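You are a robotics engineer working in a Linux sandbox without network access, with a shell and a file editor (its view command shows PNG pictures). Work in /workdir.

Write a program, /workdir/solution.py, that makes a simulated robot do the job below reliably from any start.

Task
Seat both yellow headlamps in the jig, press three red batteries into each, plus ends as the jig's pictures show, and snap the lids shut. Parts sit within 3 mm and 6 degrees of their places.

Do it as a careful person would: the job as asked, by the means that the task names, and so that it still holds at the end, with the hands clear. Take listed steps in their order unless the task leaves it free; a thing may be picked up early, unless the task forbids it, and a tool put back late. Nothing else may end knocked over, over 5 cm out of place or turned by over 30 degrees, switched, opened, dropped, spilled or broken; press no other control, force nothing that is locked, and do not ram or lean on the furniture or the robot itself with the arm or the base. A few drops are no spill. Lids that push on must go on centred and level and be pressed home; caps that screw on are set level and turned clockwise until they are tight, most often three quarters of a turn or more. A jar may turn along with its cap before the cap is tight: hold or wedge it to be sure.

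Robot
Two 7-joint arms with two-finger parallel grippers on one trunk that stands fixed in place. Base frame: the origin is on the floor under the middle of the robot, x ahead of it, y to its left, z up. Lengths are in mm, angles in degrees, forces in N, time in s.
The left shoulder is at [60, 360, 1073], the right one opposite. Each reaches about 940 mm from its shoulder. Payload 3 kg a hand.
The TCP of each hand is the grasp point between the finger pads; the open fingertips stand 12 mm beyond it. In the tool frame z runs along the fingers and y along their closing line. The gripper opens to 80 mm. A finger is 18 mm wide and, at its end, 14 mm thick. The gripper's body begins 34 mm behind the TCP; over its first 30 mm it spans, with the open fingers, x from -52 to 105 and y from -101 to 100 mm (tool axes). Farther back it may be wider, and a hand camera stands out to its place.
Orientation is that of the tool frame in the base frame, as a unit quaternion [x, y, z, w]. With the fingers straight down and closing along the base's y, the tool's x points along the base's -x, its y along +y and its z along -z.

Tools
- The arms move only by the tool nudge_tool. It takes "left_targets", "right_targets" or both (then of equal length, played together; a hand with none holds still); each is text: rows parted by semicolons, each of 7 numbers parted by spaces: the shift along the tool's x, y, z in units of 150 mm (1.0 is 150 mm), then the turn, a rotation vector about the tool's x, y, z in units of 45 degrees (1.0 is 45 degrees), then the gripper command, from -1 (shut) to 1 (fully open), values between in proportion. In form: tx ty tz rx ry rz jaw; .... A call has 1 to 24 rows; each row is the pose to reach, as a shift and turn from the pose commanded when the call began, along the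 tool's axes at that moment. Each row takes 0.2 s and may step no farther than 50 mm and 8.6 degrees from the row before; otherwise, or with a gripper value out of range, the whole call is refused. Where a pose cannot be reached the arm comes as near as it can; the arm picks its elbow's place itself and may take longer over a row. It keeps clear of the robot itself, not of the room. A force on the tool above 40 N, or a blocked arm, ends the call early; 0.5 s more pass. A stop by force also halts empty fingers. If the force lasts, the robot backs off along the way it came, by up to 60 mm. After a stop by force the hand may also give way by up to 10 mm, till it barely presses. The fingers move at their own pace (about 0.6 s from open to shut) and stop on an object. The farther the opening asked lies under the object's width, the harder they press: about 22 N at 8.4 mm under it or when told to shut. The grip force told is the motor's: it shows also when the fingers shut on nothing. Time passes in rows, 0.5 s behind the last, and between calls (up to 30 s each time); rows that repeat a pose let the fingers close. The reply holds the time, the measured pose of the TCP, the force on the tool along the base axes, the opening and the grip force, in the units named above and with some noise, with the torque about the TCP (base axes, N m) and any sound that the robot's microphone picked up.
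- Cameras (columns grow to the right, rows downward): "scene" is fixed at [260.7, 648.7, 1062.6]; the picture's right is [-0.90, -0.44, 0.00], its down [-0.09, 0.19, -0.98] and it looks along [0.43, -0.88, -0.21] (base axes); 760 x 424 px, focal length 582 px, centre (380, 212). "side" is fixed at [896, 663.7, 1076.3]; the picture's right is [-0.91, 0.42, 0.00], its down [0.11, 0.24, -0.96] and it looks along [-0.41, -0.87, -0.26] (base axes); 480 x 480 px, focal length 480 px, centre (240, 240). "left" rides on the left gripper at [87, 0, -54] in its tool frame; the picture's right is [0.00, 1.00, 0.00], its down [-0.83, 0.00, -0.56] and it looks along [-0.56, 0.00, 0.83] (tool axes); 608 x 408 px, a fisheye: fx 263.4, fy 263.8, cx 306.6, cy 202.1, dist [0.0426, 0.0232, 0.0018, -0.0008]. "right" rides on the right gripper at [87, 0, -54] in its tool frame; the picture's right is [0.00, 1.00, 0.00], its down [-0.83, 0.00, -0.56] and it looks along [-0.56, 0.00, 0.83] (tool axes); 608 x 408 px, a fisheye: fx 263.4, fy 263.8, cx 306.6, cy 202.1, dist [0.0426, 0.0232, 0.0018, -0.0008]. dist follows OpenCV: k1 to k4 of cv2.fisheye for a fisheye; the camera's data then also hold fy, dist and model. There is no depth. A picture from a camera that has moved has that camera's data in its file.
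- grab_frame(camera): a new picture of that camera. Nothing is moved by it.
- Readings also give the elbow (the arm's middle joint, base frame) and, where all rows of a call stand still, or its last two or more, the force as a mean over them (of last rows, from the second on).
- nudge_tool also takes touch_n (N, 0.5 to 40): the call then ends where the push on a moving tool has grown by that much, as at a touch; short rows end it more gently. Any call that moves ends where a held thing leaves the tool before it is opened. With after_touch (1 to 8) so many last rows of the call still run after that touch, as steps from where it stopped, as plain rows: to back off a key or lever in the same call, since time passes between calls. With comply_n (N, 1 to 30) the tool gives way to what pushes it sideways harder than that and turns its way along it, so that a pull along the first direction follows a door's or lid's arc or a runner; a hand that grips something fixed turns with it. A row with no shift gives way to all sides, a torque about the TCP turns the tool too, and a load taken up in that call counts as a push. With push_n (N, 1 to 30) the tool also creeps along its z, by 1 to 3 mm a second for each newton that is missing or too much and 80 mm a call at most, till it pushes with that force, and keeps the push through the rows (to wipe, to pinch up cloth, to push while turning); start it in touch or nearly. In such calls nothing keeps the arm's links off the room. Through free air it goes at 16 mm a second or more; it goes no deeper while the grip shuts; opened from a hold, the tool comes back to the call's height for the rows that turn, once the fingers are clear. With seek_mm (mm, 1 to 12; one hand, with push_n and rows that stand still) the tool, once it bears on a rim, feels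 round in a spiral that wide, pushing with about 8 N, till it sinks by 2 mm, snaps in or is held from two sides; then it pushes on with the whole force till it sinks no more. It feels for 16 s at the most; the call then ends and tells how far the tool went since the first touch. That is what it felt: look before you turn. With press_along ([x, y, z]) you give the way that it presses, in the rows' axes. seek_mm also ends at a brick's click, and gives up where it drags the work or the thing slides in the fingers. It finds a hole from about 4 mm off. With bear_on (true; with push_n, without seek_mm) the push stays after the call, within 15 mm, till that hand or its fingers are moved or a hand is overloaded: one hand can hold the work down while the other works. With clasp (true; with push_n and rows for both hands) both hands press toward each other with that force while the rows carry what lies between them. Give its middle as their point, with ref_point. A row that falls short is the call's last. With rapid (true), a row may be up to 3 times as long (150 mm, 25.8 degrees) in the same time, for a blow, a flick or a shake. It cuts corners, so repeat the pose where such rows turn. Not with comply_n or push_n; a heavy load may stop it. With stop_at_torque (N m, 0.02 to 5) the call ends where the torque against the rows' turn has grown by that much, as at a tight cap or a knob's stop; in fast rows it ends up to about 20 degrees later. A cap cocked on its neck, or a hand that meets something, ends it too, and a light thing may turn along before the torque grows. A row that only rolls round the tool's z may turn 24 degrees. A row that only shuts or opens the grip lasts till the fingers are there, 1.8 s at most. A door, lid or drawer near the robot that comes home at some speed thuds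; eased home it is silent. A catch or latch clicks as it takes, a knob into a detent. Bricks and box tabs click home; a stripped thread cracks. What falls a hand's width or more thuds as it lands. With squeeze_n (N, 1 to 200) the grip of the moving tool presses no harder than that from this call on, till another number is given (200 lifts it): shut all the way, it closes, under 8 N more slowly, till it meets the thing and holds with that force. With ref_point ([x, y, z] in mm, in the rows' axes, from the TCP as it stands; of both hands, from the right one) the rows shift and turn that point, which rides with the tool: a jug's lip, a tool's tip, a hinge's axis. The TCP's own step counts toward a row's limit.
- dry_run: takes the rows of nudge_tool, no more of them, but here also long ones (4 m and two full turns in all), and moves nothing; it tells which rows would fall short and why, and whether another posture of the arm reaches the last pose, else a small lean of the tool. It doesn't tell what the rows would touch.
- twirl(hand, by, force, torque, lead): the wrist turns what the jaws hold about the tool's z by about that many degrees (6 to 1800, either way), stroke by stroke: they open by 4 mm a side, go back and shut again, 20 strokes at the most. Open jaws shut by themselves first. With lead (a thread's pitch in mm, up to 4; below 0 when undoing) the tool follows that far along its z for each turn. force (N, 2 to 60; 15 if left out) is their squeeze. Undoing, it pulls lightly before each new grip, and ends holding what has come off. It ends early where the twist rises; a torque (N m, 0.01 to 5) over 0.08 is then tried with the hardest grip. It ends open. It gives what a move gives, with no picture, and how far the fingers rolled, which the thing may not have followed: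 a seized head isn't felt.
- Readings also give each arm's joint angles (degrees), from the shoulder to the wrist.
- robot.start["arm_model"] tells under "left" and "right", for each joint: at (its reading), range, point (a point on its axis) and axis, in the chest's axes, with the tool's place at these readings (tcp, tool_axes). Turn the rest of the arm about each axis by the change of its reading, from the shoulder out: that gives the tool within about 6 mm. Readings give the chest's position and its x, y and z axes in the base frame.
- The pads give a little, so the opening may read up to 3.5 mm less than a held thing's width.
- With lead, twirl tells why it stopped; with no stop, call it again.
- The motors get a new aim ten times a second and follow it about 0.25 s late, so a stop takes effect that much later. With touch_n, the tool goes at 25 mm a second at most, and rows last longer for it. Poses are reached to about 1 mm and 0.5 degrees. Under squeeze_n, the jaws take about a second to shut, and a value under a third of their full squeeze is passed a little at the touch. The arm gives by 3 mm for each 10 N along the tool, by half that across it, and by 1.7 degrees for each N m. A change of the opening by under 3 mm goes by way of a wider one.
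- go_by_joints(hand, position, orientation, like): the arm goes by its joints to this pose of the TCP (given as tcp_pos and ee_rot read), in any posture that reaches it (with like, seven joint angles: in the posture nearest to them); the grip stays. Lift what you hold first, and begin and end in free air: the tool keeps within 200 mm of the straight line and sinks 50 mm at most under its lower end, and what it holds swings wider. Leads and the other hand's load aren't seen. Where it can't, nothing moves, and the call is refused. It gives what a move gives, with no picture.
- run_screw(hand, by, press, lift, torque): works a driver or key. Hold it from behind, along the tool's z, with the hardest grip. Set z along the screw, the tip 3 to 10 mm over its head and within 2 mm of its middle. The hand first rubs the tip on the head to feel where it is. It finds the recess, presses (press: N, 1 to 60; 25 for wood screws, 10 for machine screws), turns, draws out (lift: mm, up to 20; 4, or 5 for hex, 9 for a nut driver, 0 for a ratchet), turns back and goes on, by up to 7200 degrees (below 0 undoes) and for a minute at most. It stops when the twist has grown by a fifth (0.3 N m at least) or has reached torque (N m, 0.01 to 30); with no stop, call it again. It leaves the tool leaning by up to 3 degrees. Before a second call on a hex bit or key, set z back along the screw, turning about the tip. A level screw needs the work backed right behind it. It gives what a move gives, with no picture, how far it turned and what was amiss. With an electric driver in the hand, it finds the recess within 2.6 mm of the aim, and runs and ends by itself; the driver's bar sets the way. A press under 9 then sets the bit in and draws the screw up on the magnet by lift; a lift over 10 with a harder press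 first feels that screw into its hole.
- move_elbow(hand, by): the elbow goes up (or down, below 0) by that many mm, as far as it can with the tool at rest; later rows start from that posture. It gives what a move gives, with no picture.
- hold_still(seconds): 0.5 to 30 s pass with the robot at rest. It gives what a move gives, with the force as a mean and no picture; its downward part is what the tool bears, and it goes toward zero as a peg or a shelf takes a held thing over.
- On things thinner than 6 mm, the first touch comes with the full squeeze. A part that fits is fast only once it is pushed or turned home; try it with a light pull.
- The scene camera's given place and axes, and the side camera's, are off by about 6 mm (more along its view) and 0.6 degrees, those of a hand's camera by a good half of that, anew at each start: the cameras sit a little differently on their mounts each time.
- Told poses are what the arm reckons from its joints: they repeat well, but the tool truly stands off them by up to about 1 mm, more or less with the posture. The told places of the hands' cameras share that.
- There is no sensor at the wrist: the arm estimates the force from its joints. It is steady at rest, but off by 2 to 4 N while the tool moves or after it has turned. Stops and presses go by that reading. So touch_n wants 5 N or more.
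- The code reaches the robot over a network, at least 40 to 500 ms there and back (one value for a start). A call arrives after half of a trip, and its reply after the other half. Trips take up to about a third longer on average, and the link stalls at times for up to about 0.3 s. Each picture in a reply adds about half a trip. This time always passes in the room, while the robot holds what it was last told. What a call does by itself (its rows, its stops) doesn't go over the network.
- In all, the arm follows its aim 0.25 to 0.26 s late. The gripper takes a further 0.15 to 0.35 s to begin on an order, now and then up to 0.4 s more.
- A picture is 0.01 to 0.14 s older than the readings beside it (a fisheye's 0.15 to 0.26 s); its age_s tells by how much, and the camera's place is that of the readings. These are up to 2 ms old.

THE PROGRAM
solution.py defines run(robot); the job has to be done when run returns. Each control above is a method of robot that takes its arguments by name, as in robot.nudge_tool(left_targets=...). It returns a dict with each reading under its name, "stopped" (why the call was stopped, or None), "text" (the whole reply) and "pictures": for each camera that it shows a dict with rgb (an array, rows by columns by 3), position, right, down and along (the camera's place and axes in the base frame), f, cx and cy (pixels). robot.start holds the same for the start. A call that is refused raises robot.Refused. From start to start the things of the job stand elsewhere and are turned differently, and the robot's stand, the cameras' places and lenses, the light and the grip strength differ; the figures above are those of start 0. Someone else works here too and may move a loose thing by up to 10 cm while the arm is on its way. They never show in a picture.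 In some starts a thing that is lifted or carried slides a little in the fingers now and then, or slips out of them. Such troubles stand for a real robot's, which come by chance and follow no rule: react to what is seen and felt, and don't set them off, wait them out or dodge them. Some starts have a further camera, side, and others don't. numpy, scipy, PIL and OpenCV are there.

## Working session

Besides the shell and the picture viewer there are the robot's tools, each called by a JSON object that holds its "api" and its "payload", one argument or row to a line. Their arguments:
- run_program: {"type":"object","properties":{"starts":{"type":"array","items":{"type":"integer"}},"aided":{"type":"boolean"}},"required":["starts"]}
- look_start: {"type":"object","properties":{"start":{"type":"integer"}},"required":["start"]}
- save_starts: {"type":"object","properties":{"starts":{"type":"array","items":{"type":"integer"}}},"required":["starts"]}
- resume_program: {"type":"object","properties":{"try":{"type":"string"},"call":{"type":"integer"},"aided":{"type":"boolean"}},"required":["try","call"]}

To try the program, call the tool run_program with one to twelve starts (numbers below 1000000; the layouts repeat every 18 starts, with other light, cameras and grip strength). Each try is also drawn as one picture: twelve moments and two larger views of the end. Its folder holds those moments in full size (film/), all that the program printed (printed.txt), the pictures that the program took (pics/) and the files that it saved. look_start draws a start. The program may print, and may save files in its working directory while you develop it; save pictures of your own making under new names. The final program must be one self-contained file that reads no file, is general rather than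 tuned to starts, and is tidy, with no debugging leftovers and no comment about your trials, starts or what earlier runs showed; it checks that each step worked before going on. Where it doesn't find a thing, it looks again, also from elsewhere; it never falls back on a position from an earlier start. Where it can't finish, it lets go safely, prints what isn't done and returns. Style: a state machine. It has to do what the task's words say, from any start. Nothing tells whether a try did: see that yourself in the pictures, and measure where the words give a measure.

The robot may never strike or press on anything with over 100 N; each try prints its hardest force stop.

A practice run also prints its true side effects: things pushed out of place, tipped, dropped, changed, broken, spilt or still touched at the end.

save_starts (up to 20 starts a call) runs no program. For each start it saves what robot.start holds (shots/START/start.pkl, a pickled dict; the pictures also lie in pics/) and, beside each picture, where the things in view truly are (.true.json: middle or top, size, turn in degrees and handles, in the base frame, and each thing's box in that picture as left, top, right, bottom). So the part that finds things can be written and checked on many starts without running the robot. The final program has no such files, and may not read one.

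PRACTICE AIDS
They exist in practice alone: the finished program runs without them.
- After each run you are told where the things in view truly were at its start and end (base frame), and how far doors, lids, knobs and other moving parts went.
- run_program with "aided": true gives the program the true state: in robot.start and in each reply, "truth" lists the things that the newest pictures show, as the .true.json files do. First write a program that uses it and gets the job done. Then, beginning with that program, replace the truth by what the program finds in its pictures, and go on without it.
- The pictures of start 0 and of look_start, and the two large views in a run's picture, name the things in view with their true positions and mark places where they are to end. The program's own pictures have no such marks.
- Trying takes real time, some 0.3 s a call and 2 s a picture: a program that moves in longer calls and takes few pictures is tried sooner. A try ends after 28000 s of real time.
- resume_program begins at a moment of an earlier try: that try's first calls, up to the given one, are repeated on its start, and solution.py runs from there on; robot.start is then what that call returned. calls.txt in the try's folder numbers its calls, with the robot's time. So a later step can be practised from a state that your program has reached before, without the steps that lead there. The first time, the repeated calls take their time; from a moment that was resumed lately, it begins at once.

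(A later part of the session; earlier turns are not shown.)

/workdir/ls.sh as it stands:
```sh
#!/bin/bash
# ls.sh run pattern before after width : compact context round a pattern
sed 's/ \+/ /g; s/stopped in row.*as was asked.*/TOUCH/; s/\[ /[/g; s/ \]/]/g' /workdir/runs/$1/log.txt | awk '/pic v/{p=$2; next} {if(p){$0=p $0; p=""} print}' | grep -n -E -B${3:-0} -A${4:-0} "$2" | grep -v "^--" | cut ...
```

```bash
cd /workdir && ./ls.sh 020_start1 "^ seek" 2 0 330; ./ls.sh 020_start1 "!!" 6 3 170; ./ls.sh 020_start1 "plan.*sides|plus -" 0 0 120; grep -o " r \[.* e-[0-9]*" runs/020_start1/log.txt | awk '{print $NF}' | sort -t- -k2 -n | tail -2
```

```text
73- #56 t=118 l [738.4 69.3 796.] yaw -179 lean 19 f [-0.8 1.5 0.9] w 65.1 e277 TOUCH
74- #57 t=124 l [734. 69.9 790.6] yaw -180 lean 18 f [-0.6 -0.9 1.8] w 65.1 e280 stopped in row 3 (left hand): it sank and bears again, or is held from two sides; the comm 
75: seek ["left joints allow a turn about the tool's z of: [90.0, -300.0]", 'the left tool went since the first touch: [-5.0, 0.5, -5.4]', 'stopped in row 3 (left hand): it sank and bears again, or is held from two sides; the commanded pose is now the measured one']
80- track RIM [735.3 70.2 789.1] d [-0.3 0. -0.3] [-0. -0. -0.6] sup 0.56 TRUE [736.0, 71.0, 777.0] y90.0 t0
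81-choose@61 [('b', 794, -138, 757, 0), ('b', 816, -188, 746, 0), ('b', 591, -142, 746, 0), ('b', 679, -184, 746, 0), ('l', 571, 157, 762, 0), ('b', 722, 251, 755, 0), ('
82-look [571. 156.7 762.2]
83- plan left lamp open 80 (1,) cost 0.0 0.1s
84- #62 t=134 l [621.4 114.1 905.] yaw -40 lean 0 f [-3. -0.6 -0.8] w 80.0 e286 
85-v015 plan NONE
86: !! Setback('no arm can get at the lamp')
87-recover 
88-choose@63 [('b', 794, -138, 757, 0), ('b', 816, -188, 746, 0), ('b', 591, -142, 746, 0), ('b', 679, -184, 746, 0), ('b', 722, 251, 755, 0), ('b', 749, 290, 757, 0), ('
89-look [710.2 88.4 813.2]
9: plan left sides open 24 [721.6 250. 757.6] cost 5.9 0.3s
13:v005 plan left sides open 24 [721.6 250. 757.6] cost 2.0 0.5s
119: plan left sides open 17 [721.6 250. 757.6] cost 18.9 0.8s
144: plus -0.57
151: plus -0.57
158: plus -0.59
163: plan left sides open 24 [572.9 108.7 746.6] cost 4.2 1.0s
165:v027 plan left sides open 24 [572.9 108.7 746.6] cost 4.2 1.2s
169: plan left sides open 17 [572.9 108.7 746.6] cost 25.1 0.6s
276: plan left sides open 24 [694.3 -50.2 757.6] cost 4.1 1.2s
324: plan right sides open 24 [694.3 -50.2 757.6] cost 5.9 0.7s
328:v045 plan right sides open 24 [694.3 -50.2 757.6] cost 3.9 0.7s
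377: plus -0.64
384: plus -0.45
391: plus -0.53
394: plan left sides open 24 [736.6 250.2 757.6] cost 3.7 0.4s
396:v054 plan left sides open 24 [736.6 250.2 757.6] cost 3.7 0.4s
400: plan left sides open 17 [736.6 250.2 757.6] cost 24.6 0.4s
459: plan right sides open 24 [694.3 -50.2 757.6] cost 7.0 0.5s
510: plan right sides open 24 [694.3 -50.2 757.6] cost 6.1 1.1s
e-354
e-355
```

```bash
cd /workdir && wc -l src/*.py && cat build.py && cat src/a_geometry.py
```

```text
  170 src/a_geometry.py
  465 src/b_vision.py
  452 src/c_planning.py
  104 src/d_arm.py
  605 src/e_job.py
 1796 total
import sys,glob
parts=''.join(open(f).read() for f in sorted(glob.glob('/workdir/src/[a-e]_*.py')))
open('/workdir/sol.py','w').write(parts)
if len(sys.argv)>1:
    open('/workdir/solution.py','w').write(parts+(open(sys.argv[1]).read() if sys.argv[1]!='final' else ''))
"""Seat two headlamps in the jig, press three batteries into each and snap the lids shut.

Lengths are in mm, angles in degrees.  The file has five parts: geometry, vision (edge models
fitted to the hand cameras' pictures), planning (grasps and paths checked against boxes), the
arm driver, and the state machine that does the job.

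Frames of the things, all with z up:
  jig      origin on its top face, x from its pictures toward its pockets
  lamp     origin in the middle of its top rim, x toward the hinge
  battery  origin in its middle, x toward the plus end
  leaflet  origin in the middle of its lower edge, x away from the reader
"""
import enum
import functools
import itertools
import math
from dataclasses import dataclass, field, replace

import cv2
import numpy as np
from numpy.lib.stride_tricks import sliding_window_view
from scipy.optimize import least_squares
from scipy.spatial.transform import Rotation

# ---------------------------------------------------------------------------- geometry

X, Y, Z = np.eye(3)

JIG_HEIGHT, BOARD_HEIGHT = 27.0, 11.0       # top faces over the table
POCKET_X, POCKET_Y = 17.3, 50.0
PICTURE_X, PICTURE_Z = -32.0, 0.4           # the labels with the battery pictures
PICTURE_PITCH = 11.32
LAMP_HEIGHT, LAMP_LENGTH, HINGE_X, LID_HEIGHT = 21.0, 66.0, 20.7, 8.4
SLOT_PITCH, SLOT_DEPTH = 11.8, 6.0          # depth of a seated battery's axis under the rim
BATTERY_LENGTH, BATTERY_RADIUS = 44.5, 5.25
LEAFLET_WIDTH, LEAFLET_LENGTH, LEAFLET_LEAN = 420.0, 297.0, 26.8
FINGER_END = 12.0                           # fingertips beyond the TCP


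def turn(rotation_vector):
    """Rotation matrices of one or many rotation vectors."""
    return Rotation.from_rotvec(rotation_vector, degrees=True).as_matrix()


def turn_vector(matrix):
    return Rotation.from_matrix(matrix).as_rotvec(degrees=True)


def norm(vector):
    return float(np.linalg.norm(vector))


def unit(vectors):
    return vectors / (np.linalg.norm(vectors, axis=-1, keepdims=True) + 1e-12)


def angle_between(a, b):
    return math.degrees(math.atan2(norm(np.cross(a, b)), np.dot(a, b)))


def upright(x_axis):
    """The axes with this x and a level y."""
    y_axis = unit(np.cross(Z, x_axis))
    return np.stack([unit(x_axis), y_axis, np.cross(unit(x_axis), y_axis)], axis=1)


class Pose:
    """A place p and axes R; `pose @ other` chains poses or carries points out of the frame."""

    def __init__(self, p=(0, 0, 0), R=np.eye(3)):
        self.p, self.R = np.array(p, float), R

    def __matmul__(self, other):
        if isinstance(other, Pose):
            return Pose(self @ other.p, self.R @ other.R)
        return np.asarray(other, float) @ self.R.T + self.p

    def inverse(self):
        return Pose(-self.R.T @ self.p, self.R.T)

    def shifted(self, shift):
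        return Pose(self.p + shift, self.R)

    def yaw(self):
        return math.degrees(math.atan2(self.R[1, 0], self.R[0, 0]))


def level(p, yaw=0.0):
    return Pose(p, turn(yaw * Z))


def lid_frame(angle):
    """The lid in the lamp's frame, 0 shut to 180 open: x from the hinge outward, z off its inner face."""
    return Pose((HINGE_X, 0, 0), turn((angle - 180) * Y))


def box(x, y, z, frame=Pose()):
    """A box from its spans in a frame, as a row: middle, half sizes, axes."""
    spans = np.sort(np.array([x, y, z], float))
    return np.r_[frame @ spans.mean(1), np.ptp(spans, axis=1) / 2, frame.R.ravel()]


def carried(pose, boxes):
    boxes = np.array(boxes, float)
    boxes[:, :3] = pose @ boxes[:, :3]
    boxes[:, 6:] = (pose.R @ boxes[:, 6:].reshape(-1, 3, 3)).reshape(-1, 9)
    return boxes


def margin(width):
    """Added to boxes, it widens them sideways."""
    return np.r_[0, 0, 0, width, width, np.zeros(10)]


def box_points(row):
    """Corners and the middles of the edges and faces of a box."""
    steps = np.array(list(itertools.product((-1, 0, 1), repeat=3)))
    return row[:3] + (steps * row[3:6]) @ row[6:].reshape(3, 3).T


def clearance(first, second, enough=15.0):
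    """Least gap between two sets of boxes (separating axes), counted up to `enough`."""
    first, second = np.asarray(first), np.asarray(second)
    offsets = first[:, None, :3] - second[None, :, :3]
    outside = np.abs(np.einsum("mnk,nkj->mnj", offsets, second[:, 6:].reshape(-1, 3, 3))) - second[:, 3:6]
    i, j = np.nonzero(outside.max(2) - np.linalg.norm(first[:, 3:6], axis=1)[:, None] < enough)
    if not len(i):
        return enough
    a, b = (rows[:, 6:].reshape(-1, 3, 3).transpose(0, 2, 1) for rows in (first[i], second[j]))
    crossed = np.cross(a[:, :, None], b[:, None]).reshape(-1, 9, 3)
    axes = unit(np.concatenate([a, b, crossed + 1e-6 * a[:, :1]], axis=1))
    gaps = (np.abs(axes @ offsets[i, j][:, :, None])
            - np.abs(axes @ a.transpose(0, 2, 1)) @ first[i, 3:6, None]
            - np.abs(axes @ b.transpose(0, 2, 1)) @ second[j, 3:6, None])
    return min(enough, float(gaps.max(1).min()))


def finger_boxes(opening, closing_to=None):
    """The fingers in the tool frame, with the room that they sweep while closing."""
    outer, inner = opening / 2, (opening if closing_to is None else closing_to) / 2
    return [box((-width, width), (side * (inner + near), side * (outer + far)), z)
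            for side in (-1, 1)
            for width, near, far, z in ((9, 0, 14.3, (-6, FINGER_END)), (10, 8, 21, (-14, -6)),
                                        (10.5, 11, 26.5, (-34, -14)))]


HAND_BOXES = [box((-22, 22), (-103, 103), (-64, -34)),      # body
              box((-33, 33), (-105, 103), (-125, -64)),
              box((-53, -22), (-18, 18), (-82, -44)),       # box on its back
              box((74, 111), (-15, 15), (-85, -48)),        # camera
              box((22, 80), (-8, 8), (-102, -64)),
              box((-46, 46), (-46, 92), (-158, -108)),      # wrist
              box((-46, 46), (-46, 46), (-290, -158))]


def lamp_boxes(lid_angle=180.0):
    lid = lid_frame(lid_angle)
    return [box((-21.5, 21), (-33, 33), (-LAMP_HEIGHT, 0)), box((-25, -21), (-10, 10), (-18, -6)),
            box((0, 41), (-33, 33), (-8.5, 0), lid), box((39, 44), (-6, 6), (-4, 9.5), lid)]


def battery_boxes():
    """Two crossed boxes that stand in for the round section."""
    length = (-BATTERY_LENGTH / 2, BATTERY_LENGTH / 2)
    return [box(length, (-5.25, 5.25), (-2.6, 2.6)), box(length, (-2.6, 2.6), (-5.25, 5.25))]


def leaflet_sheet(leaflet):
    """The leaflet's face: z runs up the sheet, x into it."""
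    return leaflet @ Pose(R=turn(LEAFLET_LEAN * Y))
```

```bash
cd /workdir && cat src/b_vision.py
```

```text
# ---------------------------------------------------------------------------- vision

LIGHT, BLUE, RED, YELLOW = range(4)
CHANNELS = np.array([[1 / 3, 1 / 3, 1 / 3], [0, 0, 1], [1, -2, 1], [-0.3, 1.3, -1]], np.float32)
CAMERA_MOUNT = Pose((86.7, 0, -53.1), np.array([[0, -0.82713, -0.56201], [1, 0, 0], [0, -0.56201, 0.82713]]))


class View:
    """A hand camera's picture as linear colour channels, with the camera's pose and a mask."""

    def __init__(self, picture, tcp, mount_error, blinds):
        u, _, vt = np.linalg.svd(np.array([picture[k] for k in ("right", "down", "along")], float).T)
        self.tool = Pose(tcp, u @ vt @ CAMERA_MOUNT.R.T)
        self.camera = self.tool @ CAMERA_MOUNT.shifted(mount_error)
        self.focal = np.array([picture["f"], picture["fy"]])
        self.centre = np.array([picture["cx"], picture["cy"]])
        self.distortion = np.r_[picture["dist"][::-1], 1.0]
        rgb = cv2.GaussianBlur(picture["rgb"].astype(np.float32), (0, 0), 0.7)
        rows, columns = np.indices(rgb.shape[:2])
        radius = np.hypot(columns - self.centre[0], rows - self.centre[1])
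        self.mask = ((radius < 1.1 * self.focal[0]) & (rows < self.centre[1] + 0.55 * self.focal[1])).astype(np.uint8)
        self.mask[:2] = 0
        self.layers = rgb @ CHANNELS.T / np.percentile(rgb.mean(2)[self.mask > 0], 75)
        self.mask = self.masked(carried(self.tool, blinds)) if len(blinds) else self.mask

    def pixels(self, points):
        q = (points - self.camera.p) @ self.camera.R
        off_axis = np.hypot(q[..., 0], q[..., 1]) + 1e-9
        angle = np.arctan2(off_axis, q[..., 2])
        scale = angle * np.polyval(self.distortion, angle ** 2) / off_axis
        return q[..., :2] * scale[..., None] * self.focal + self.centre

    def rays(self, pixels):
        q = (pixels - self.centre) / self.focal
        radius = angle = np.linalg.norm(q, axis=-1, keepdims=True)
        for _ in range(8):
            angle = radius / np.polyval(self.distortion, angle ** 2)
        return np.concatenate([unit(q) * np.sin(angle), np.cos(angle)], axis=-1) @ self.camera.R.T

    def masked(self, boxes):
        """The mask without what these boxes cover."""
        mask = self.mask.copy()
        for row in boxes:
            hull = cv2.convexHull(np.rint(self.pixels(box_points(row))).astype(np.int32))
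            cv2.fillConvexPoly(mask, hull, 0)
            cv2.polylines(mask, [hull], True, 0, 3)
        return mask

    def without(self, boxes):
        view = object.__new__(View)
        view.__dict__.update(self.__dict__, mask=self.masked(boxes))
        return view

    def sample(self, pixels):
        """All channels at a table of pixels, and whether each pixel can be seen."""
        where = pixels.astype(np.float32)
        return (cv2.remap(self.layers, where, None, cv2.INTER_LINEAR, borderMode=cv2.BORDER_REPLICATE),
                cv2.remap(self.mask, where, None, cv2.INTER_NEAREST) > 0)

    def shows(self, point):
        around = point + np.array([[8 * X, -8 * X, 8 * Y, -8 * Y]])
        return self.sample(self.pixels(around))[1].all()

    def patch(self, frame, xs, ys):
        """The same on a grid in the xy plane of a frame."""
        grid = np.stack(np.meshgrid(xs, ys, [0.0], indexing="ij"), axis=-1)[:, :, 0]
        return self.sample(self.pixels(frame @ grid))


def edge(a, b, rise, channel, count):
    """Points from a to b on an edge across which a channel grows in the direction `rise`."""
    a, b = np.array(a, float), np.array(b, float)
    return [np.r_[a + (b - a) * (k + 0.5) / count, rise, unit(b - a), channel] for k in range(count)]


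def long_edge(x, rise, channel):
    """An edge along a lamp's length."""
    return edge((x, -24, -0.3), (x, 24, -0.3), rise * X, channel, 10)


def end_edges(middle, y, channel):
    """The edges at both ends of a lamp or of its lid, rising outward."""
    return sum((edge((middle - 12, side * y, 0), (middle + 12, side * y, 0), side * Y, channel, 7) for side in (-1, 1)), [])


class Outline:
    """An edge model.  That of a round thing turns about its x to face the camera."""

    def __init__(self, rows, round_thing=False):
        rows = np.array(rows)
        self.points, self.rises, self.tangents = rows[:, :3], rows[:, 3:6], rows[:, 6:9]
        self.channels, self.round_thing = rows[:, 9].astype(int), round_thing

    def place(self, view, p, R, offsets=0.0):
        """Pixels of the points plus offsets, for one pose or a batch."""
        if self.round_thing:
            across = unit(np.cross(view.camera.p - p, R[..., 0]))
            R = np.stack([R[..., 0], across, np.cross(R[..., 0], across)], axis=-1)
        return view.pixels((self.points + offsets) @ np.swapaxes(R, -1, -2) + p[..., None, :])

    def contrast(self, views, p, R, span):
        """For a batch of poses, the share of the edges that rise as they should within +-span."""
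        total, index = 0.0, np.arange(len(self.points))
        for view in views:
            (high, seen_high), (low, seen_low) = (view.sample(self.place(view, p, R, side * span * self.rises))
                                                  for side in (1, -1))
            rise = (high - low)[:, index, self.channels]
            total = total + (np.tanh(rise / 0.3) * seen_high * seen_low).mean(1)
        return total / len(views)

    def search(self, views, starts, spread, spans, count=300):
        """The best pose near the starts, by resampling round the leaders in ever finer steps."""
        random = np.random.default_rng(0)
        p, R = np.array([s.p for s in starts]), np.array([s.R for s in starts])
        for step, span in enumerate(spans):
            leaders = np.argsort(-self.contrast(views, p, R, span))[:max(3, 24 - 4 * step)]
            parents = leaders[np.arange(count) % len(leaders)]
            noise = random.normal(size=(count, 6)) * spread * 0.72 ** step
            noise[:len(leaders)] = 0
            p, R = p[parents] + np.einsum("nij,nj->ni", R[parents], noise[:, :3]), R[parents] @ turn(noise[:, 3:])
        scores = self.contrast(views, p, R, spans[-1])
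        return Pose(p[scores.argmax()], R[scores.argmax()]), scores.max()

    def scan(self, view, p, R, radius):
        """Slide each of a batch of poses over the picture by up to `radius` mm: the best places and their scores."""
        pixels = self.place(view, p, R)
        along, up = (self.place(view, p, R, 0.1 * way) - pixels for way in (self.tangents, self.rises))
        normals = along[..., ::-1] * (1, -1)
        normals *= np.sign((normals * up).sum(-1, keepdims=True))
        bins = np.rint(np.arctan2(normals[..., 1], normals[..., 0]) * 8 / np.pi).astype(int) % 16
        distances = np.linalg.norm(p - view.camera.p, axis=1, keepdims=True)
        reach = int(radius * view.focal[0] / distances.mean())
        corner = np.floor(pixels.min((0, 1))) - reach
        pixels = np.rint(pixels - corner - reach).astype(int)
        values, seen = view.sample(np.stack(np.meshgrid(*map(np.arange, pixels.max((0, 1)) + 2 * reach + 1)), axis=-1) + corner)
        down, right = np.gradient(values, axis=(0, 1))
        slopes = np.array([cv2.dilate(right * math.cos(a) + down * math.sin(a), np.ones((3, 3))) for a in np.arange(16) * np.pi / 8])
        responses = np.moveaxis(np.tanh(np.maximum(slopes, 0) / 0.05) * seen[..., None], 3, 1).copy()
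        windows = sliding_window_view(responses, (2 * reach + 1,) * 2, axis=(2, 3))[..., ::2, ::2]
        maps = np.array([windows[b, self.channels, at[:, 1], at[:, 0]].mean(0) for b, at in zip(bins, pixels)])
        best = np.array(np.unravel_index(maps.reshape(len(maps), -1).argmax(1), maps.shape[1:]))
        return view.camera.p + distances * view.rays(view.pixels(p) + 2 * best.T[:, ::-1] - reach), maps.max((1, 2))

    def edges(self, view, pose, reach):
        """Where each edge lies within `reach` pixels of the model: pixels, normals, found, seen."""
        pixels = self.place(view, pose.p, pose.R)
        normals = unit(self.place(view, pose.p, pose.R, 0.1 * self.tangents) - pixels)[:, ::-1] * (1, -1)
        normals *= np.sign(((self.place(view, pose.p, pose.R, 0.1 * self.rises) - pixels) * normals).sum(1))[:, None]
        steps, index = np.arange(-reach - 0.75, reach + 0.8, 0.25), np.arange(len(pixels))
        values, seen = view.sample(pixels[:, None] + steps[:, None] * normals[:, None])
        values = values[index, :, self.channels]
        slope, steps = values[:, 6:] - values[:, :-6], steps[3:-3]
        peak, height = slope.argmax(1), slope.max(1, keepdims=True)
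        weights = np.maximum(slope - 0.7 * height, 0) * (np.abs(steps - steps[peak][:, None]) < 2.1) + 1e-9
        offsets = weights @ steps / weights.sum(1)
        found = seen.all(1) & (peak > 0) & (peak < len(steps) - 1) & (height[:, 0] > 0.04)
        return pixels + offsets[:, None] * normals, normals, found, seen.all(1)

    def refine(self, views, start, spread, prior=None, reaches=(3, 2.5, 2)):
        """Fit the pose to the edges, held toward `prior` by `spread` (shift and turn, in its own axes)."""
        prior, spread, pose = prior or start, np.maximum(spread, 1e-3), start
        state = np.r_[prior.inverse() @ start.p, turn_vector(prior.R.T @ start.R)] / spread

        def moved(x):
            return prior @ Pose((x * spread)[:3], turn((x * spread)[3:]))

        def misses(x, measured):
            at = moved(x)
            return [((self.place(view, at.p, at.R) - pixels) * normals).sum(1)[found]
                    for view, (pixels, normals, found, _) in zip(views, measured)]

        def residuals(x, measured):
            errors = np.concatenate(misses(x, measured)) / 0.5
            return np.r_[np.sign(errors) * np.sqrt(np.log1p(errors ** 2)), x]

        for reach in reaches:
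            measured = [self.edges(view, pose, reach) for view in views]
            state = least_squares(residuals, state, args=(measured,), max_nfev=12).x
            pose = moved(state)
        support = [(np.abs(miss) < 1).sum() / max(seen.sum(), len(seen) / 2)
                   for miss, (_, _, _, seen) in zip(misses(state, measured), measured)]
        return pose, np.array(support)

    def track(self, view, expected, spread):
        """The pose near an expected one, and the share of its edges that the view shows there."""
        pose, _ = self.search([view], [expected], spread, (2, 2, 1.5, 1.2, 1, 1), count=400)
        pose, support = self.refine([view], pose, spread, expected)
        return pose, support[0]


def finger_outline(opening):
    """The borders of the dark finger pads, in the tool frame."""
    rows = []
    for side in (-1, 1):
        y = [side * (opening / 2 + offset) for offset in (1, 8, 9.25, 8.4)]
        rows += edge((9, y[2], -4), (9, y[2], 8), side * Y, LIGHT, 12)
        rows += edge((6.5, y[0], 11.4), (6.5, y[1], 11.4), Z, LIGHT, 8)
        rows += edge((-6, y[3], -5.8), (7, y[3], -5.8), -Z, LIGHT, 8)
        rows += edge((-8.3, y[0], -5.8), (-8.3, y[1] - side, -5.8), -Z, LIGHT, 6)
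    return Outline(rows)


def jig_outline(polarity=None):
    """The red bars of the jig's pictures; their ends too once the polarity is known."""
    rows = []
    for pocket, slot in itertools.product((0, 1), (0, 1, 2)):
        x, y = PICTURE_X + (slot - 1) * PICTURE_PITCH, (2 * pocket - 1) * POCKET_Y
        for side in (-1, 1):
            rows += edge((x + side * 4.49, y - 11, PICTURE_Z), (x + side * 4.49, y + 11, PICTURE_Z), -side * X, RED, 4)
            if polarity:
                end = y + side * (12.53 if side == polarity[pocket, slot] else 16.62)
                rows += edge((x - 3, end, PICTURE_Z), (x + 3, end, PICTURE_Z), -side * Y, RED, 3)
    return Outline(rows)


def battery_outline():
    """Sides and end rings of the red sleeve, and the step from it to the white and the black cap."""
    rows, r = [], BATTERY_RADIUS
    for side, end in ((-1, -15.75), (1, 14.25)):
        rows += edge((-14.5, side * r, 0), (13, side * r, 0), -side * Y, RED, 10)
        for angle in np.radians([-45, -22, 0, 22, 45]):
            point = np.array([end, r * math.sin(angle), r * math.cos(angle)])
            along = np.array([0, math.cos(angle), -math.sin(angle)])
            rows += edge(point - along, point + along, -side * X, RED, 1)
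            rows += edge(point - along, point + along, X, LIGHT, 1)
    return Outline(rows, round_thing=True)


RIM_EDGES = (long_edge(-18.2, -1, BLUE) + long_edge(-20.8, -1, YELLOW) + long_edge(18.2, 1, BLUE)
             + end_edges(0, 30.2, BLUE) + end_edges(0, 32.5, YELLOW)
             + sum((edge((21.7, side * 13, 0), (21.7, side * 25, 0), -X, BLUE, 4) for side in (-1, 1)), []))
LID_EDGES = long_edge(59.6, 1, BLUE) + end_edges(41.3, 30.6, BLUE) + end_edges(41.3, 32.5, YELLOW)
BAY_EDGES = sum((edge((x - 2.5, side * 23.3, -1.6), (x + 2.5, side * 23.3, -1.6), side * Y, LIGHT, 3) for x in (-6, 6) for side in (-1, 1)), [])
RIM, OPEN_LAMP = Outline(RIM_EDGES + BAY_EDGES), Outline(RIM_EDGES + BAY_EDGES + LID_EDGES)
BATTERY = battery_outline()
LEAFLET = Outline(edge((0, -200, 0), (0, 200, 0), X, BLUE, 30) + sum(
    (edge((2, side * LEAFLET_WIDTH / 2, 4), (55, side * LEAFLET_WIDTH / 2, 109), -side * Y, BLUE, 10)
     for side in (-1, 1)), []))


def measure_mount(picture, tcp, opening):
    """How far the camera sits off its told place, from where it sees its own fingers."""
    view = View(picture, tcp, np.zeros(3), [])
    outline = finger_outline(opening)
    starts = [view.tool @ Pose(shift) for shift in itertools.product(np.arange(-12, 13, 3.0), repeat=3)]
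    pose, _ = outline.search([view], starts, np.r_[2, 2, 2, 0, 0, 0], (2, 2, 1.5, 1, 1, 0.7))
    pose, support = outline.refine([view], pose, np.r_[10, 10, 10, 0, 0, 0])
    return -(view.tool.inverse() @ pose.p), support[0]


def peaks(values, floor, spacing):
    """Rows and columns of the local maxima above a floor, the highest first."""
    values = values.astype(np.float32)
    spots = np.argwhere((values >= cv2.dilate(values, np.ones((spacing, spacing)))) & (values > floor))
    return spots[np.argsort(-values[tuple(spots.T)])]


def find_jig(views, expected=None):
    """The jig and the plus direction of each slot, from pairs of red spots a pocket pitch apart."""
    guesses = []
    for view in views:
        spots = peaks(cv2.GaussianBlur(view.layers[..., RED] * view.mask, (0, 0), 4), 0.12, 11)[:25]
        rays = [ray / -ray[2] for ray in view.rays(spots[:, ::-1].astype(float)) if ray[2] < -0.3]
        for a, b in itertools.permutations(rays, 2):
            distance, across = 2 * POCKET_Y / norm(b - a), unit(b - a)
            if across[1] > 0.5 and 100 < distance < 500:
                guess = Pose(view.camera.p + distance * (a + b) / 2, upright(np.cross(across, Z)))
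                guesses.append((view, guess @ Pose((-PICTURE_X, 0, 0))))
    bars = jig_outline()
    guesses.sort(key=lambda g: -bars.contrast([g[0]], g[1].p[None], g[1].R[None], 2.0)[0])
    best = None
    for guess in [guess for _, guess in guesses[:6]] + [expected] * bool(expected):
        pose, score = bars.search(views, [guess], np.r_[3, 4, 5, 0, 0, 2], (2, 2, 2, 1.5, 1.5, 1.2, 1.2))
        if best is None or score > best[1]:
            best = pose, score
    if best is None:
        return None
    polarity = read_polarity(views, best[0])
    pose, support = jig_outline(polarity).refine(views, best[0], np.r_[10, 10, 10, 0, 0, 5])
    return (pose, polarity) if support.max() > 0.7 else None


def read_polarity(views, jig):
    """For each (pocket, slot), the sign of the jig's y toward which the picture's white plus end lies."""
    polarity = {}
    for pocket, slot in itertools.product((0, 1), (0, 1, 2)):
        row = jig @ Pose((PICTURE_X + (slot - 1) * PICTURE_PITCH, (2 * pocket - 1) * POCKET_Y, 0))
        ends = np.array([15, 17, 19, 21.0])
        patches = [view.patch(row, np.arange(-3, 4.0), np.r_[-ends, ends]) for view in views]
        lighter = sum((values[..., LIGHT] * np.repeat([-1, 1], 4)).sum() for values, seen in patches if seen.all())
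        polarity[pocket, slot] = 1 if lighter > 0 else -1
    return polarity


def find_leaflet(views, table):
    """The leaflet behind the jig, from its bright lower edge and sides; `table` is the jig's foot."""
    starts = [table @ level((x, y, 0), yaw) for x in range(110, 230, 8)
              for y in range(-160, 161, 10) for yaw in range(-12, 13, 3)]
    pose, _ = LEAFLET.search(views, starts, np.r_[4, 6, 0, 0, 0, 1.5], (7, 6, 5, 4, 3, 2, 2))
    pose, support = LEAFLET.refine(views, pose, np.r_[5, 5, 0, 0, 0, 2])
    return pose if support.max() > 0.5 else None


class Bench:
    """What stays put: the table, the kit board, the jig with the pockets that hold a lamp, and the leaflet."""

    def __init__(self, jig):
        self.jig, self.leaflet, self.occupied = jig, None, set()
        self.table = jig.shifted(-JIG_HEIGHT * Z)

    def over_lamp(self, point):
        return any(np.all(np.abs((self.pocket(index).inverse() @ point)[:2] - (HINGE_X, 0)) < (41, 33)) for index in self.occupied)

    def floor(self, point):
        """The height of the surface under a point."""
        if self.over_lamp(point):
            return self.jig.p[2] + LAMP_HEIGHT
        if np.all(np.abs((self.jig.inverse() @ point)[:2] - (-1.2, 0)) < (52, 100)):
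            return self.jig.p[2]
        on_board = np.all(np.abs((self.table.inverse() @ point)[:2] - (7, -20)) < (105, 250))
        return self.table.p[2] + BOARD_HEIGHT * on_board

    def under_lids(self, point, border=0.0):
        """Whether the open lids of seated lamps would hem in a point."""
        x, y, z = self.jig.inverse() @ point
        return (x > 30 - border or z > 0) and abs(y) < 150 + border

    def holds(self, point):
        x, y, _ = self.table.inverse() @ point
        return -200 < x < 330 and abs(y) < 560

    def meet(self, origin, ray, lift):
        """Where a ray comes down to `lift` over the surface."""
        for rise in (JIG_HEIGHT + LAMP_HEIGHT, JIG_HEIGHT, BOARD_HEIGHT, 0):
            height = self.table.p[2] + rise
            point = origin + ray * (height + lift - origin[2]) / min(ray[2], -1e-3)
            if self.floor(point) > height - 3:
                break
        return point

    def printed_matter(self):
        """Boxes round the printed batteries, which must not be taken for real ones."""
        sheet = leaflet_sheet(self.leaflet)
        return ([box((-50, -14), (y - 20, y + 20), (0, 0), self.jig) for y in (-POCKET_Y, POCKET_Y)]
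                + [box((0, 0), (y, y + 50), (z, z + 70), sheet) for y in range(-200, 200, 50) for z in range(12, 290, 70)])

    def pocket(self, index):
        """The pose of a lamp seated in a pocket."""
        return self.jig @ Pose((POCKET_X, (2 * index - 1) * POCKET_Y, LAMP_HEIGHT))

    def boxes(self):
        """Table, board, jig, the battery cradles on the board, the pocket rims and the leaflet."""
        rows = [box((-230, 600), (-900, 900), (-40, 0), self.table),
                box((-98, 112), (-270, 230), (-5, BOARD_HEIGHT), self.table),
                box((-53, 51), (-100, 100), (-20, 0), self.jig)]
        rows += [box((x - 9, x + 9), (y - 3, y + 3), (5, BOARD_HEIGHT + 11.5), self.table)
                 for x in (-53, 7.5, 67.5) for y in (-236, -206, -164, -134)]
        rows += [box((POCKET_X - 25, POCKET_X + 25), (y - 35, y + 35), (0, 5), self.jig) for y in (-POCKET_Y, POCKET_Y)]
        if self.leaflet:
            half = LEAFLET_WIDTH / 2
            rows += [box((0, 10), (-half, half), (-10, LEAFLET_LENGTH + 10), leaflet_sheet(self.leaflet)),
                     box((60, 200), (-half, half), (0, 120), self.leaflet)]
        return np.array(rows)


def plus_ahead(view, battery):
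    """How much lighter the cap at a battery's +x is than the other, from -1 to 1; the plus cap is the white one."""
    across = unit(np.cross(view.camera.p - battery.p, battery.R[:, 0]))
    front = battery @ Pose(R=battery.R.T @ np.stack([battery.R[:, 0], across, np.cross(battery.R[:, 0], across)], axis=1))
    caps = np.array([16.5, 17.5, 18.5, 19.5])
    values, seen = view.patch(front @ Pose(4.8 * Z), np.r_[-caps, caps], np.arange(-2.5, 3))
    minus, plus = (np.median(values[end, :, LIGHT]) if seen[end].mean() > 0.5 else 0.4 for end in (slice(0, 4), slice(4, 8)))
    return (plus - minus) / (plus + minus + 0.1)


def find_batteries(view, bench, farthest):
    """Every battery that a view shows within a distance of the camera."""
    view, found = view.without(bench.printed_matter()), []
    colour = view.layers[..., RED] / (view.layers[..., LIGHT] + 0.15) * view.mask
    for spot in peaks(cv2.GaussianBlur(colour, (0, 0), 2.5), 0.28, 9):
        point = bench.meet(view.camera.p, view.rays(spot[::-1].astype(float)), BATTERY_RADIUS)
        if norm(point - view.camera.p) > farthest or not bench.holds(point):
            continue
        if any(np.all(np.abs(other.inverse() @ point) < (22, 7, 20)) for other in found):
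            continue
        starts = [level(point, yaw) @ Pose((shift, side, 0))
                  for yaw in range(0, 360, 10) for shift in (-12, -6, 0, 6, 12) for side in (-2.5, 0, 2.5)]
        pose, score = BATTERY.search([view], starts, np.r_[2, 2, 0, 0, 0, 5], (2.5, 2, 2, 1.5, 1.5), count=150)
        if score < 0.3:
            continue
        pose, support = BATTERY.refine([view], pose, np.r_[5, 5, 1.5, 0, 4, 10])
        if support[0] > 0.55 and all(norm(pose.p - other.p) > 8 for other in found):
            found.append(Pose(pose.p, upright(pose.R[:, 0])))
    return found


def fit_lamp(view, point, radius=35.0):
    """The open lamp whose hinge is near a point, level or propped on an edge, and the share of its edges found."""
    tilts = [0 * X] + [turn(heading * Z) @ (tilt * X) for tilt, step in ((11, 60), (22, 30)) for heading in range(0, 360, step)]
    R = np.array([turn(tilt) @ turn(yaw * Z) for tilt in tilts for yaw in range(0, 360, 6)])
    p, scores = OPEN_LAMP.scan(view, point - HINGE_X * R[:, :, 0], R, radius)
    fits = []
    for index in np.argsort(-scores)[:12]:
        pose = Pose(p[index], R[index])
        if ribbing([view], pose) < 0:
            pose = pose @ level((2 * HINGE_X, 0, 0), 180)
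        fits.append(OPEN_LAMP.refine([view], pose, np.r_[8, 8, 8, 10, 10, 10], reaches=(3, 2.5, 2, 2)))
    pose, support = max(fits, key=lambda fit: fit[1][0] + ribbing([view], fit[0]) / 2 + fit[0].R[2, 2])
    return pose, support[0]


def ribbing(views, lamp):
    """How much more detail the ribbed battery bay shows than the smooth lid, from -1 to 1."""
    detail = np.zeros(2)
    for view in views:
        for part in (0, 1):
            values, seen = view.patch(lamp @ Pose((2 * HINGE_X * part, 0, 0)), np.arange(-13, 14.0), np.arange(-26, 27.0))
            light = np.sqrt(np.maximum(values[..., LIGHT], 0))
            detail[part] += (np.abs(light - cv2.GaussianBlur(light, (0, 0), 3)) * seen).sum()
    return (detail[0] - detail[1]) / (detail.sum() + 1e-9)


def find_lamps(view, bench, farthest):
    """Every open lamp that a view shows within a distance of the camera, starting from dark patches."""
    plane = Pose(view.camera.p * (1, 1, 0) + bench.jig.p[2] * Z)
    view, steps, found = view.without(bench.printed_matter()), np.arange(-farthest, farthest, 3.0), []
    values, seen = view.patch(plane, steps, steps)
    dark = cv2.GaussianBlur(((values[..., LIGHT] < 0.5) & seen).astype(np.float32), (0, 0), 6)
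    for spot in peaks(dark, 0.3, 15):
        point = bench.meet(view.camera.p, unit(plane @ np.r_[steps[spot], 0] - view.camera.p), LAMP_HEIGHT)
        if norm(point - view.camera.p) > farthest or not bench.holds(point):
            continue
        if all(norm(other @ (HINGE_X, 0, 0) - point) > 45 for other in found):
            pose, support = fit_lamp(view, point)
            if support > 0.35 and support + ribbing([view], pose) > 1.05 and all(norm(pose.p - other.p) > 30 for other in found):
                found.append(pose)
    return found


def triangulate(outline, views, pose):
    """Fit a thing to two views; it was found in the last one, whose line of sight leaves its height in doubt."""
    sight = unit(pose.p - views[-1].camera.p)
    starts = [pose.shifted(depth * sight) @ Pose(R=turn(tilt * Y)) for depth in np.arange(-14, 14.1, 2) for tilt in range(-24, 25, 6)]
    pose, _ = outline.search(views, starts, np.r_[1, 1, 1.5, 2, 3, 2], (2, 2, 1.5, 1.2, 1.2))
    return outline.refine(views, pose, np.r_[4, 4, 4, 6 * (not outline.round_thing), 6, 6])


def lid_angle(view, lamp):
    """How far a lid stands open: the angle at which a drawing of the lamp, yellow outside and dark inside, fits best."""
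    light = view.layers[..., LIGHT]
    yellow = np.tanh((view.layers[..., YELLOW] / (light + 0.1) - 0.22) / 0.1)
    fits = np.stack([0 * light, yellow, np.minimum(np.tanh((0.6 - light) / 0.1), -yellow) / 2]) * view.mask
    section = np.array([(i * x, j * y, 0) for x, y in ((20.7, 25), (18.5, 30.5), (13, 33)) for i in (-1, 1) for j in (-1, 1)])

    def score(angle):
        drawing = np.zeros(light.shape, np.uint8)
        for shell, depth in ((lamp, LAMP_HEIGHT - 5), (lamp @ lid_frame(angle) @ Pose(HINGE_X * X), LID_HEIGHT - 1)):
            faces = [np.vstack([section, section - depth * Z])] + [section] * bool((shell.inverse() @ view.camera.p)[2] > 0)
            for colour, points in enumerate(faces, 1):
                cv2.fillConvexPoly(drawing, cv2.convexHull(np.rint(view.pixels(shell @ points)).astype(np.int32)), colour)
        return sum(fits[colour][drawing == colour].sum() for colour in (1, 2))

    return float(max(range(0, 181, 2), key=score))
```

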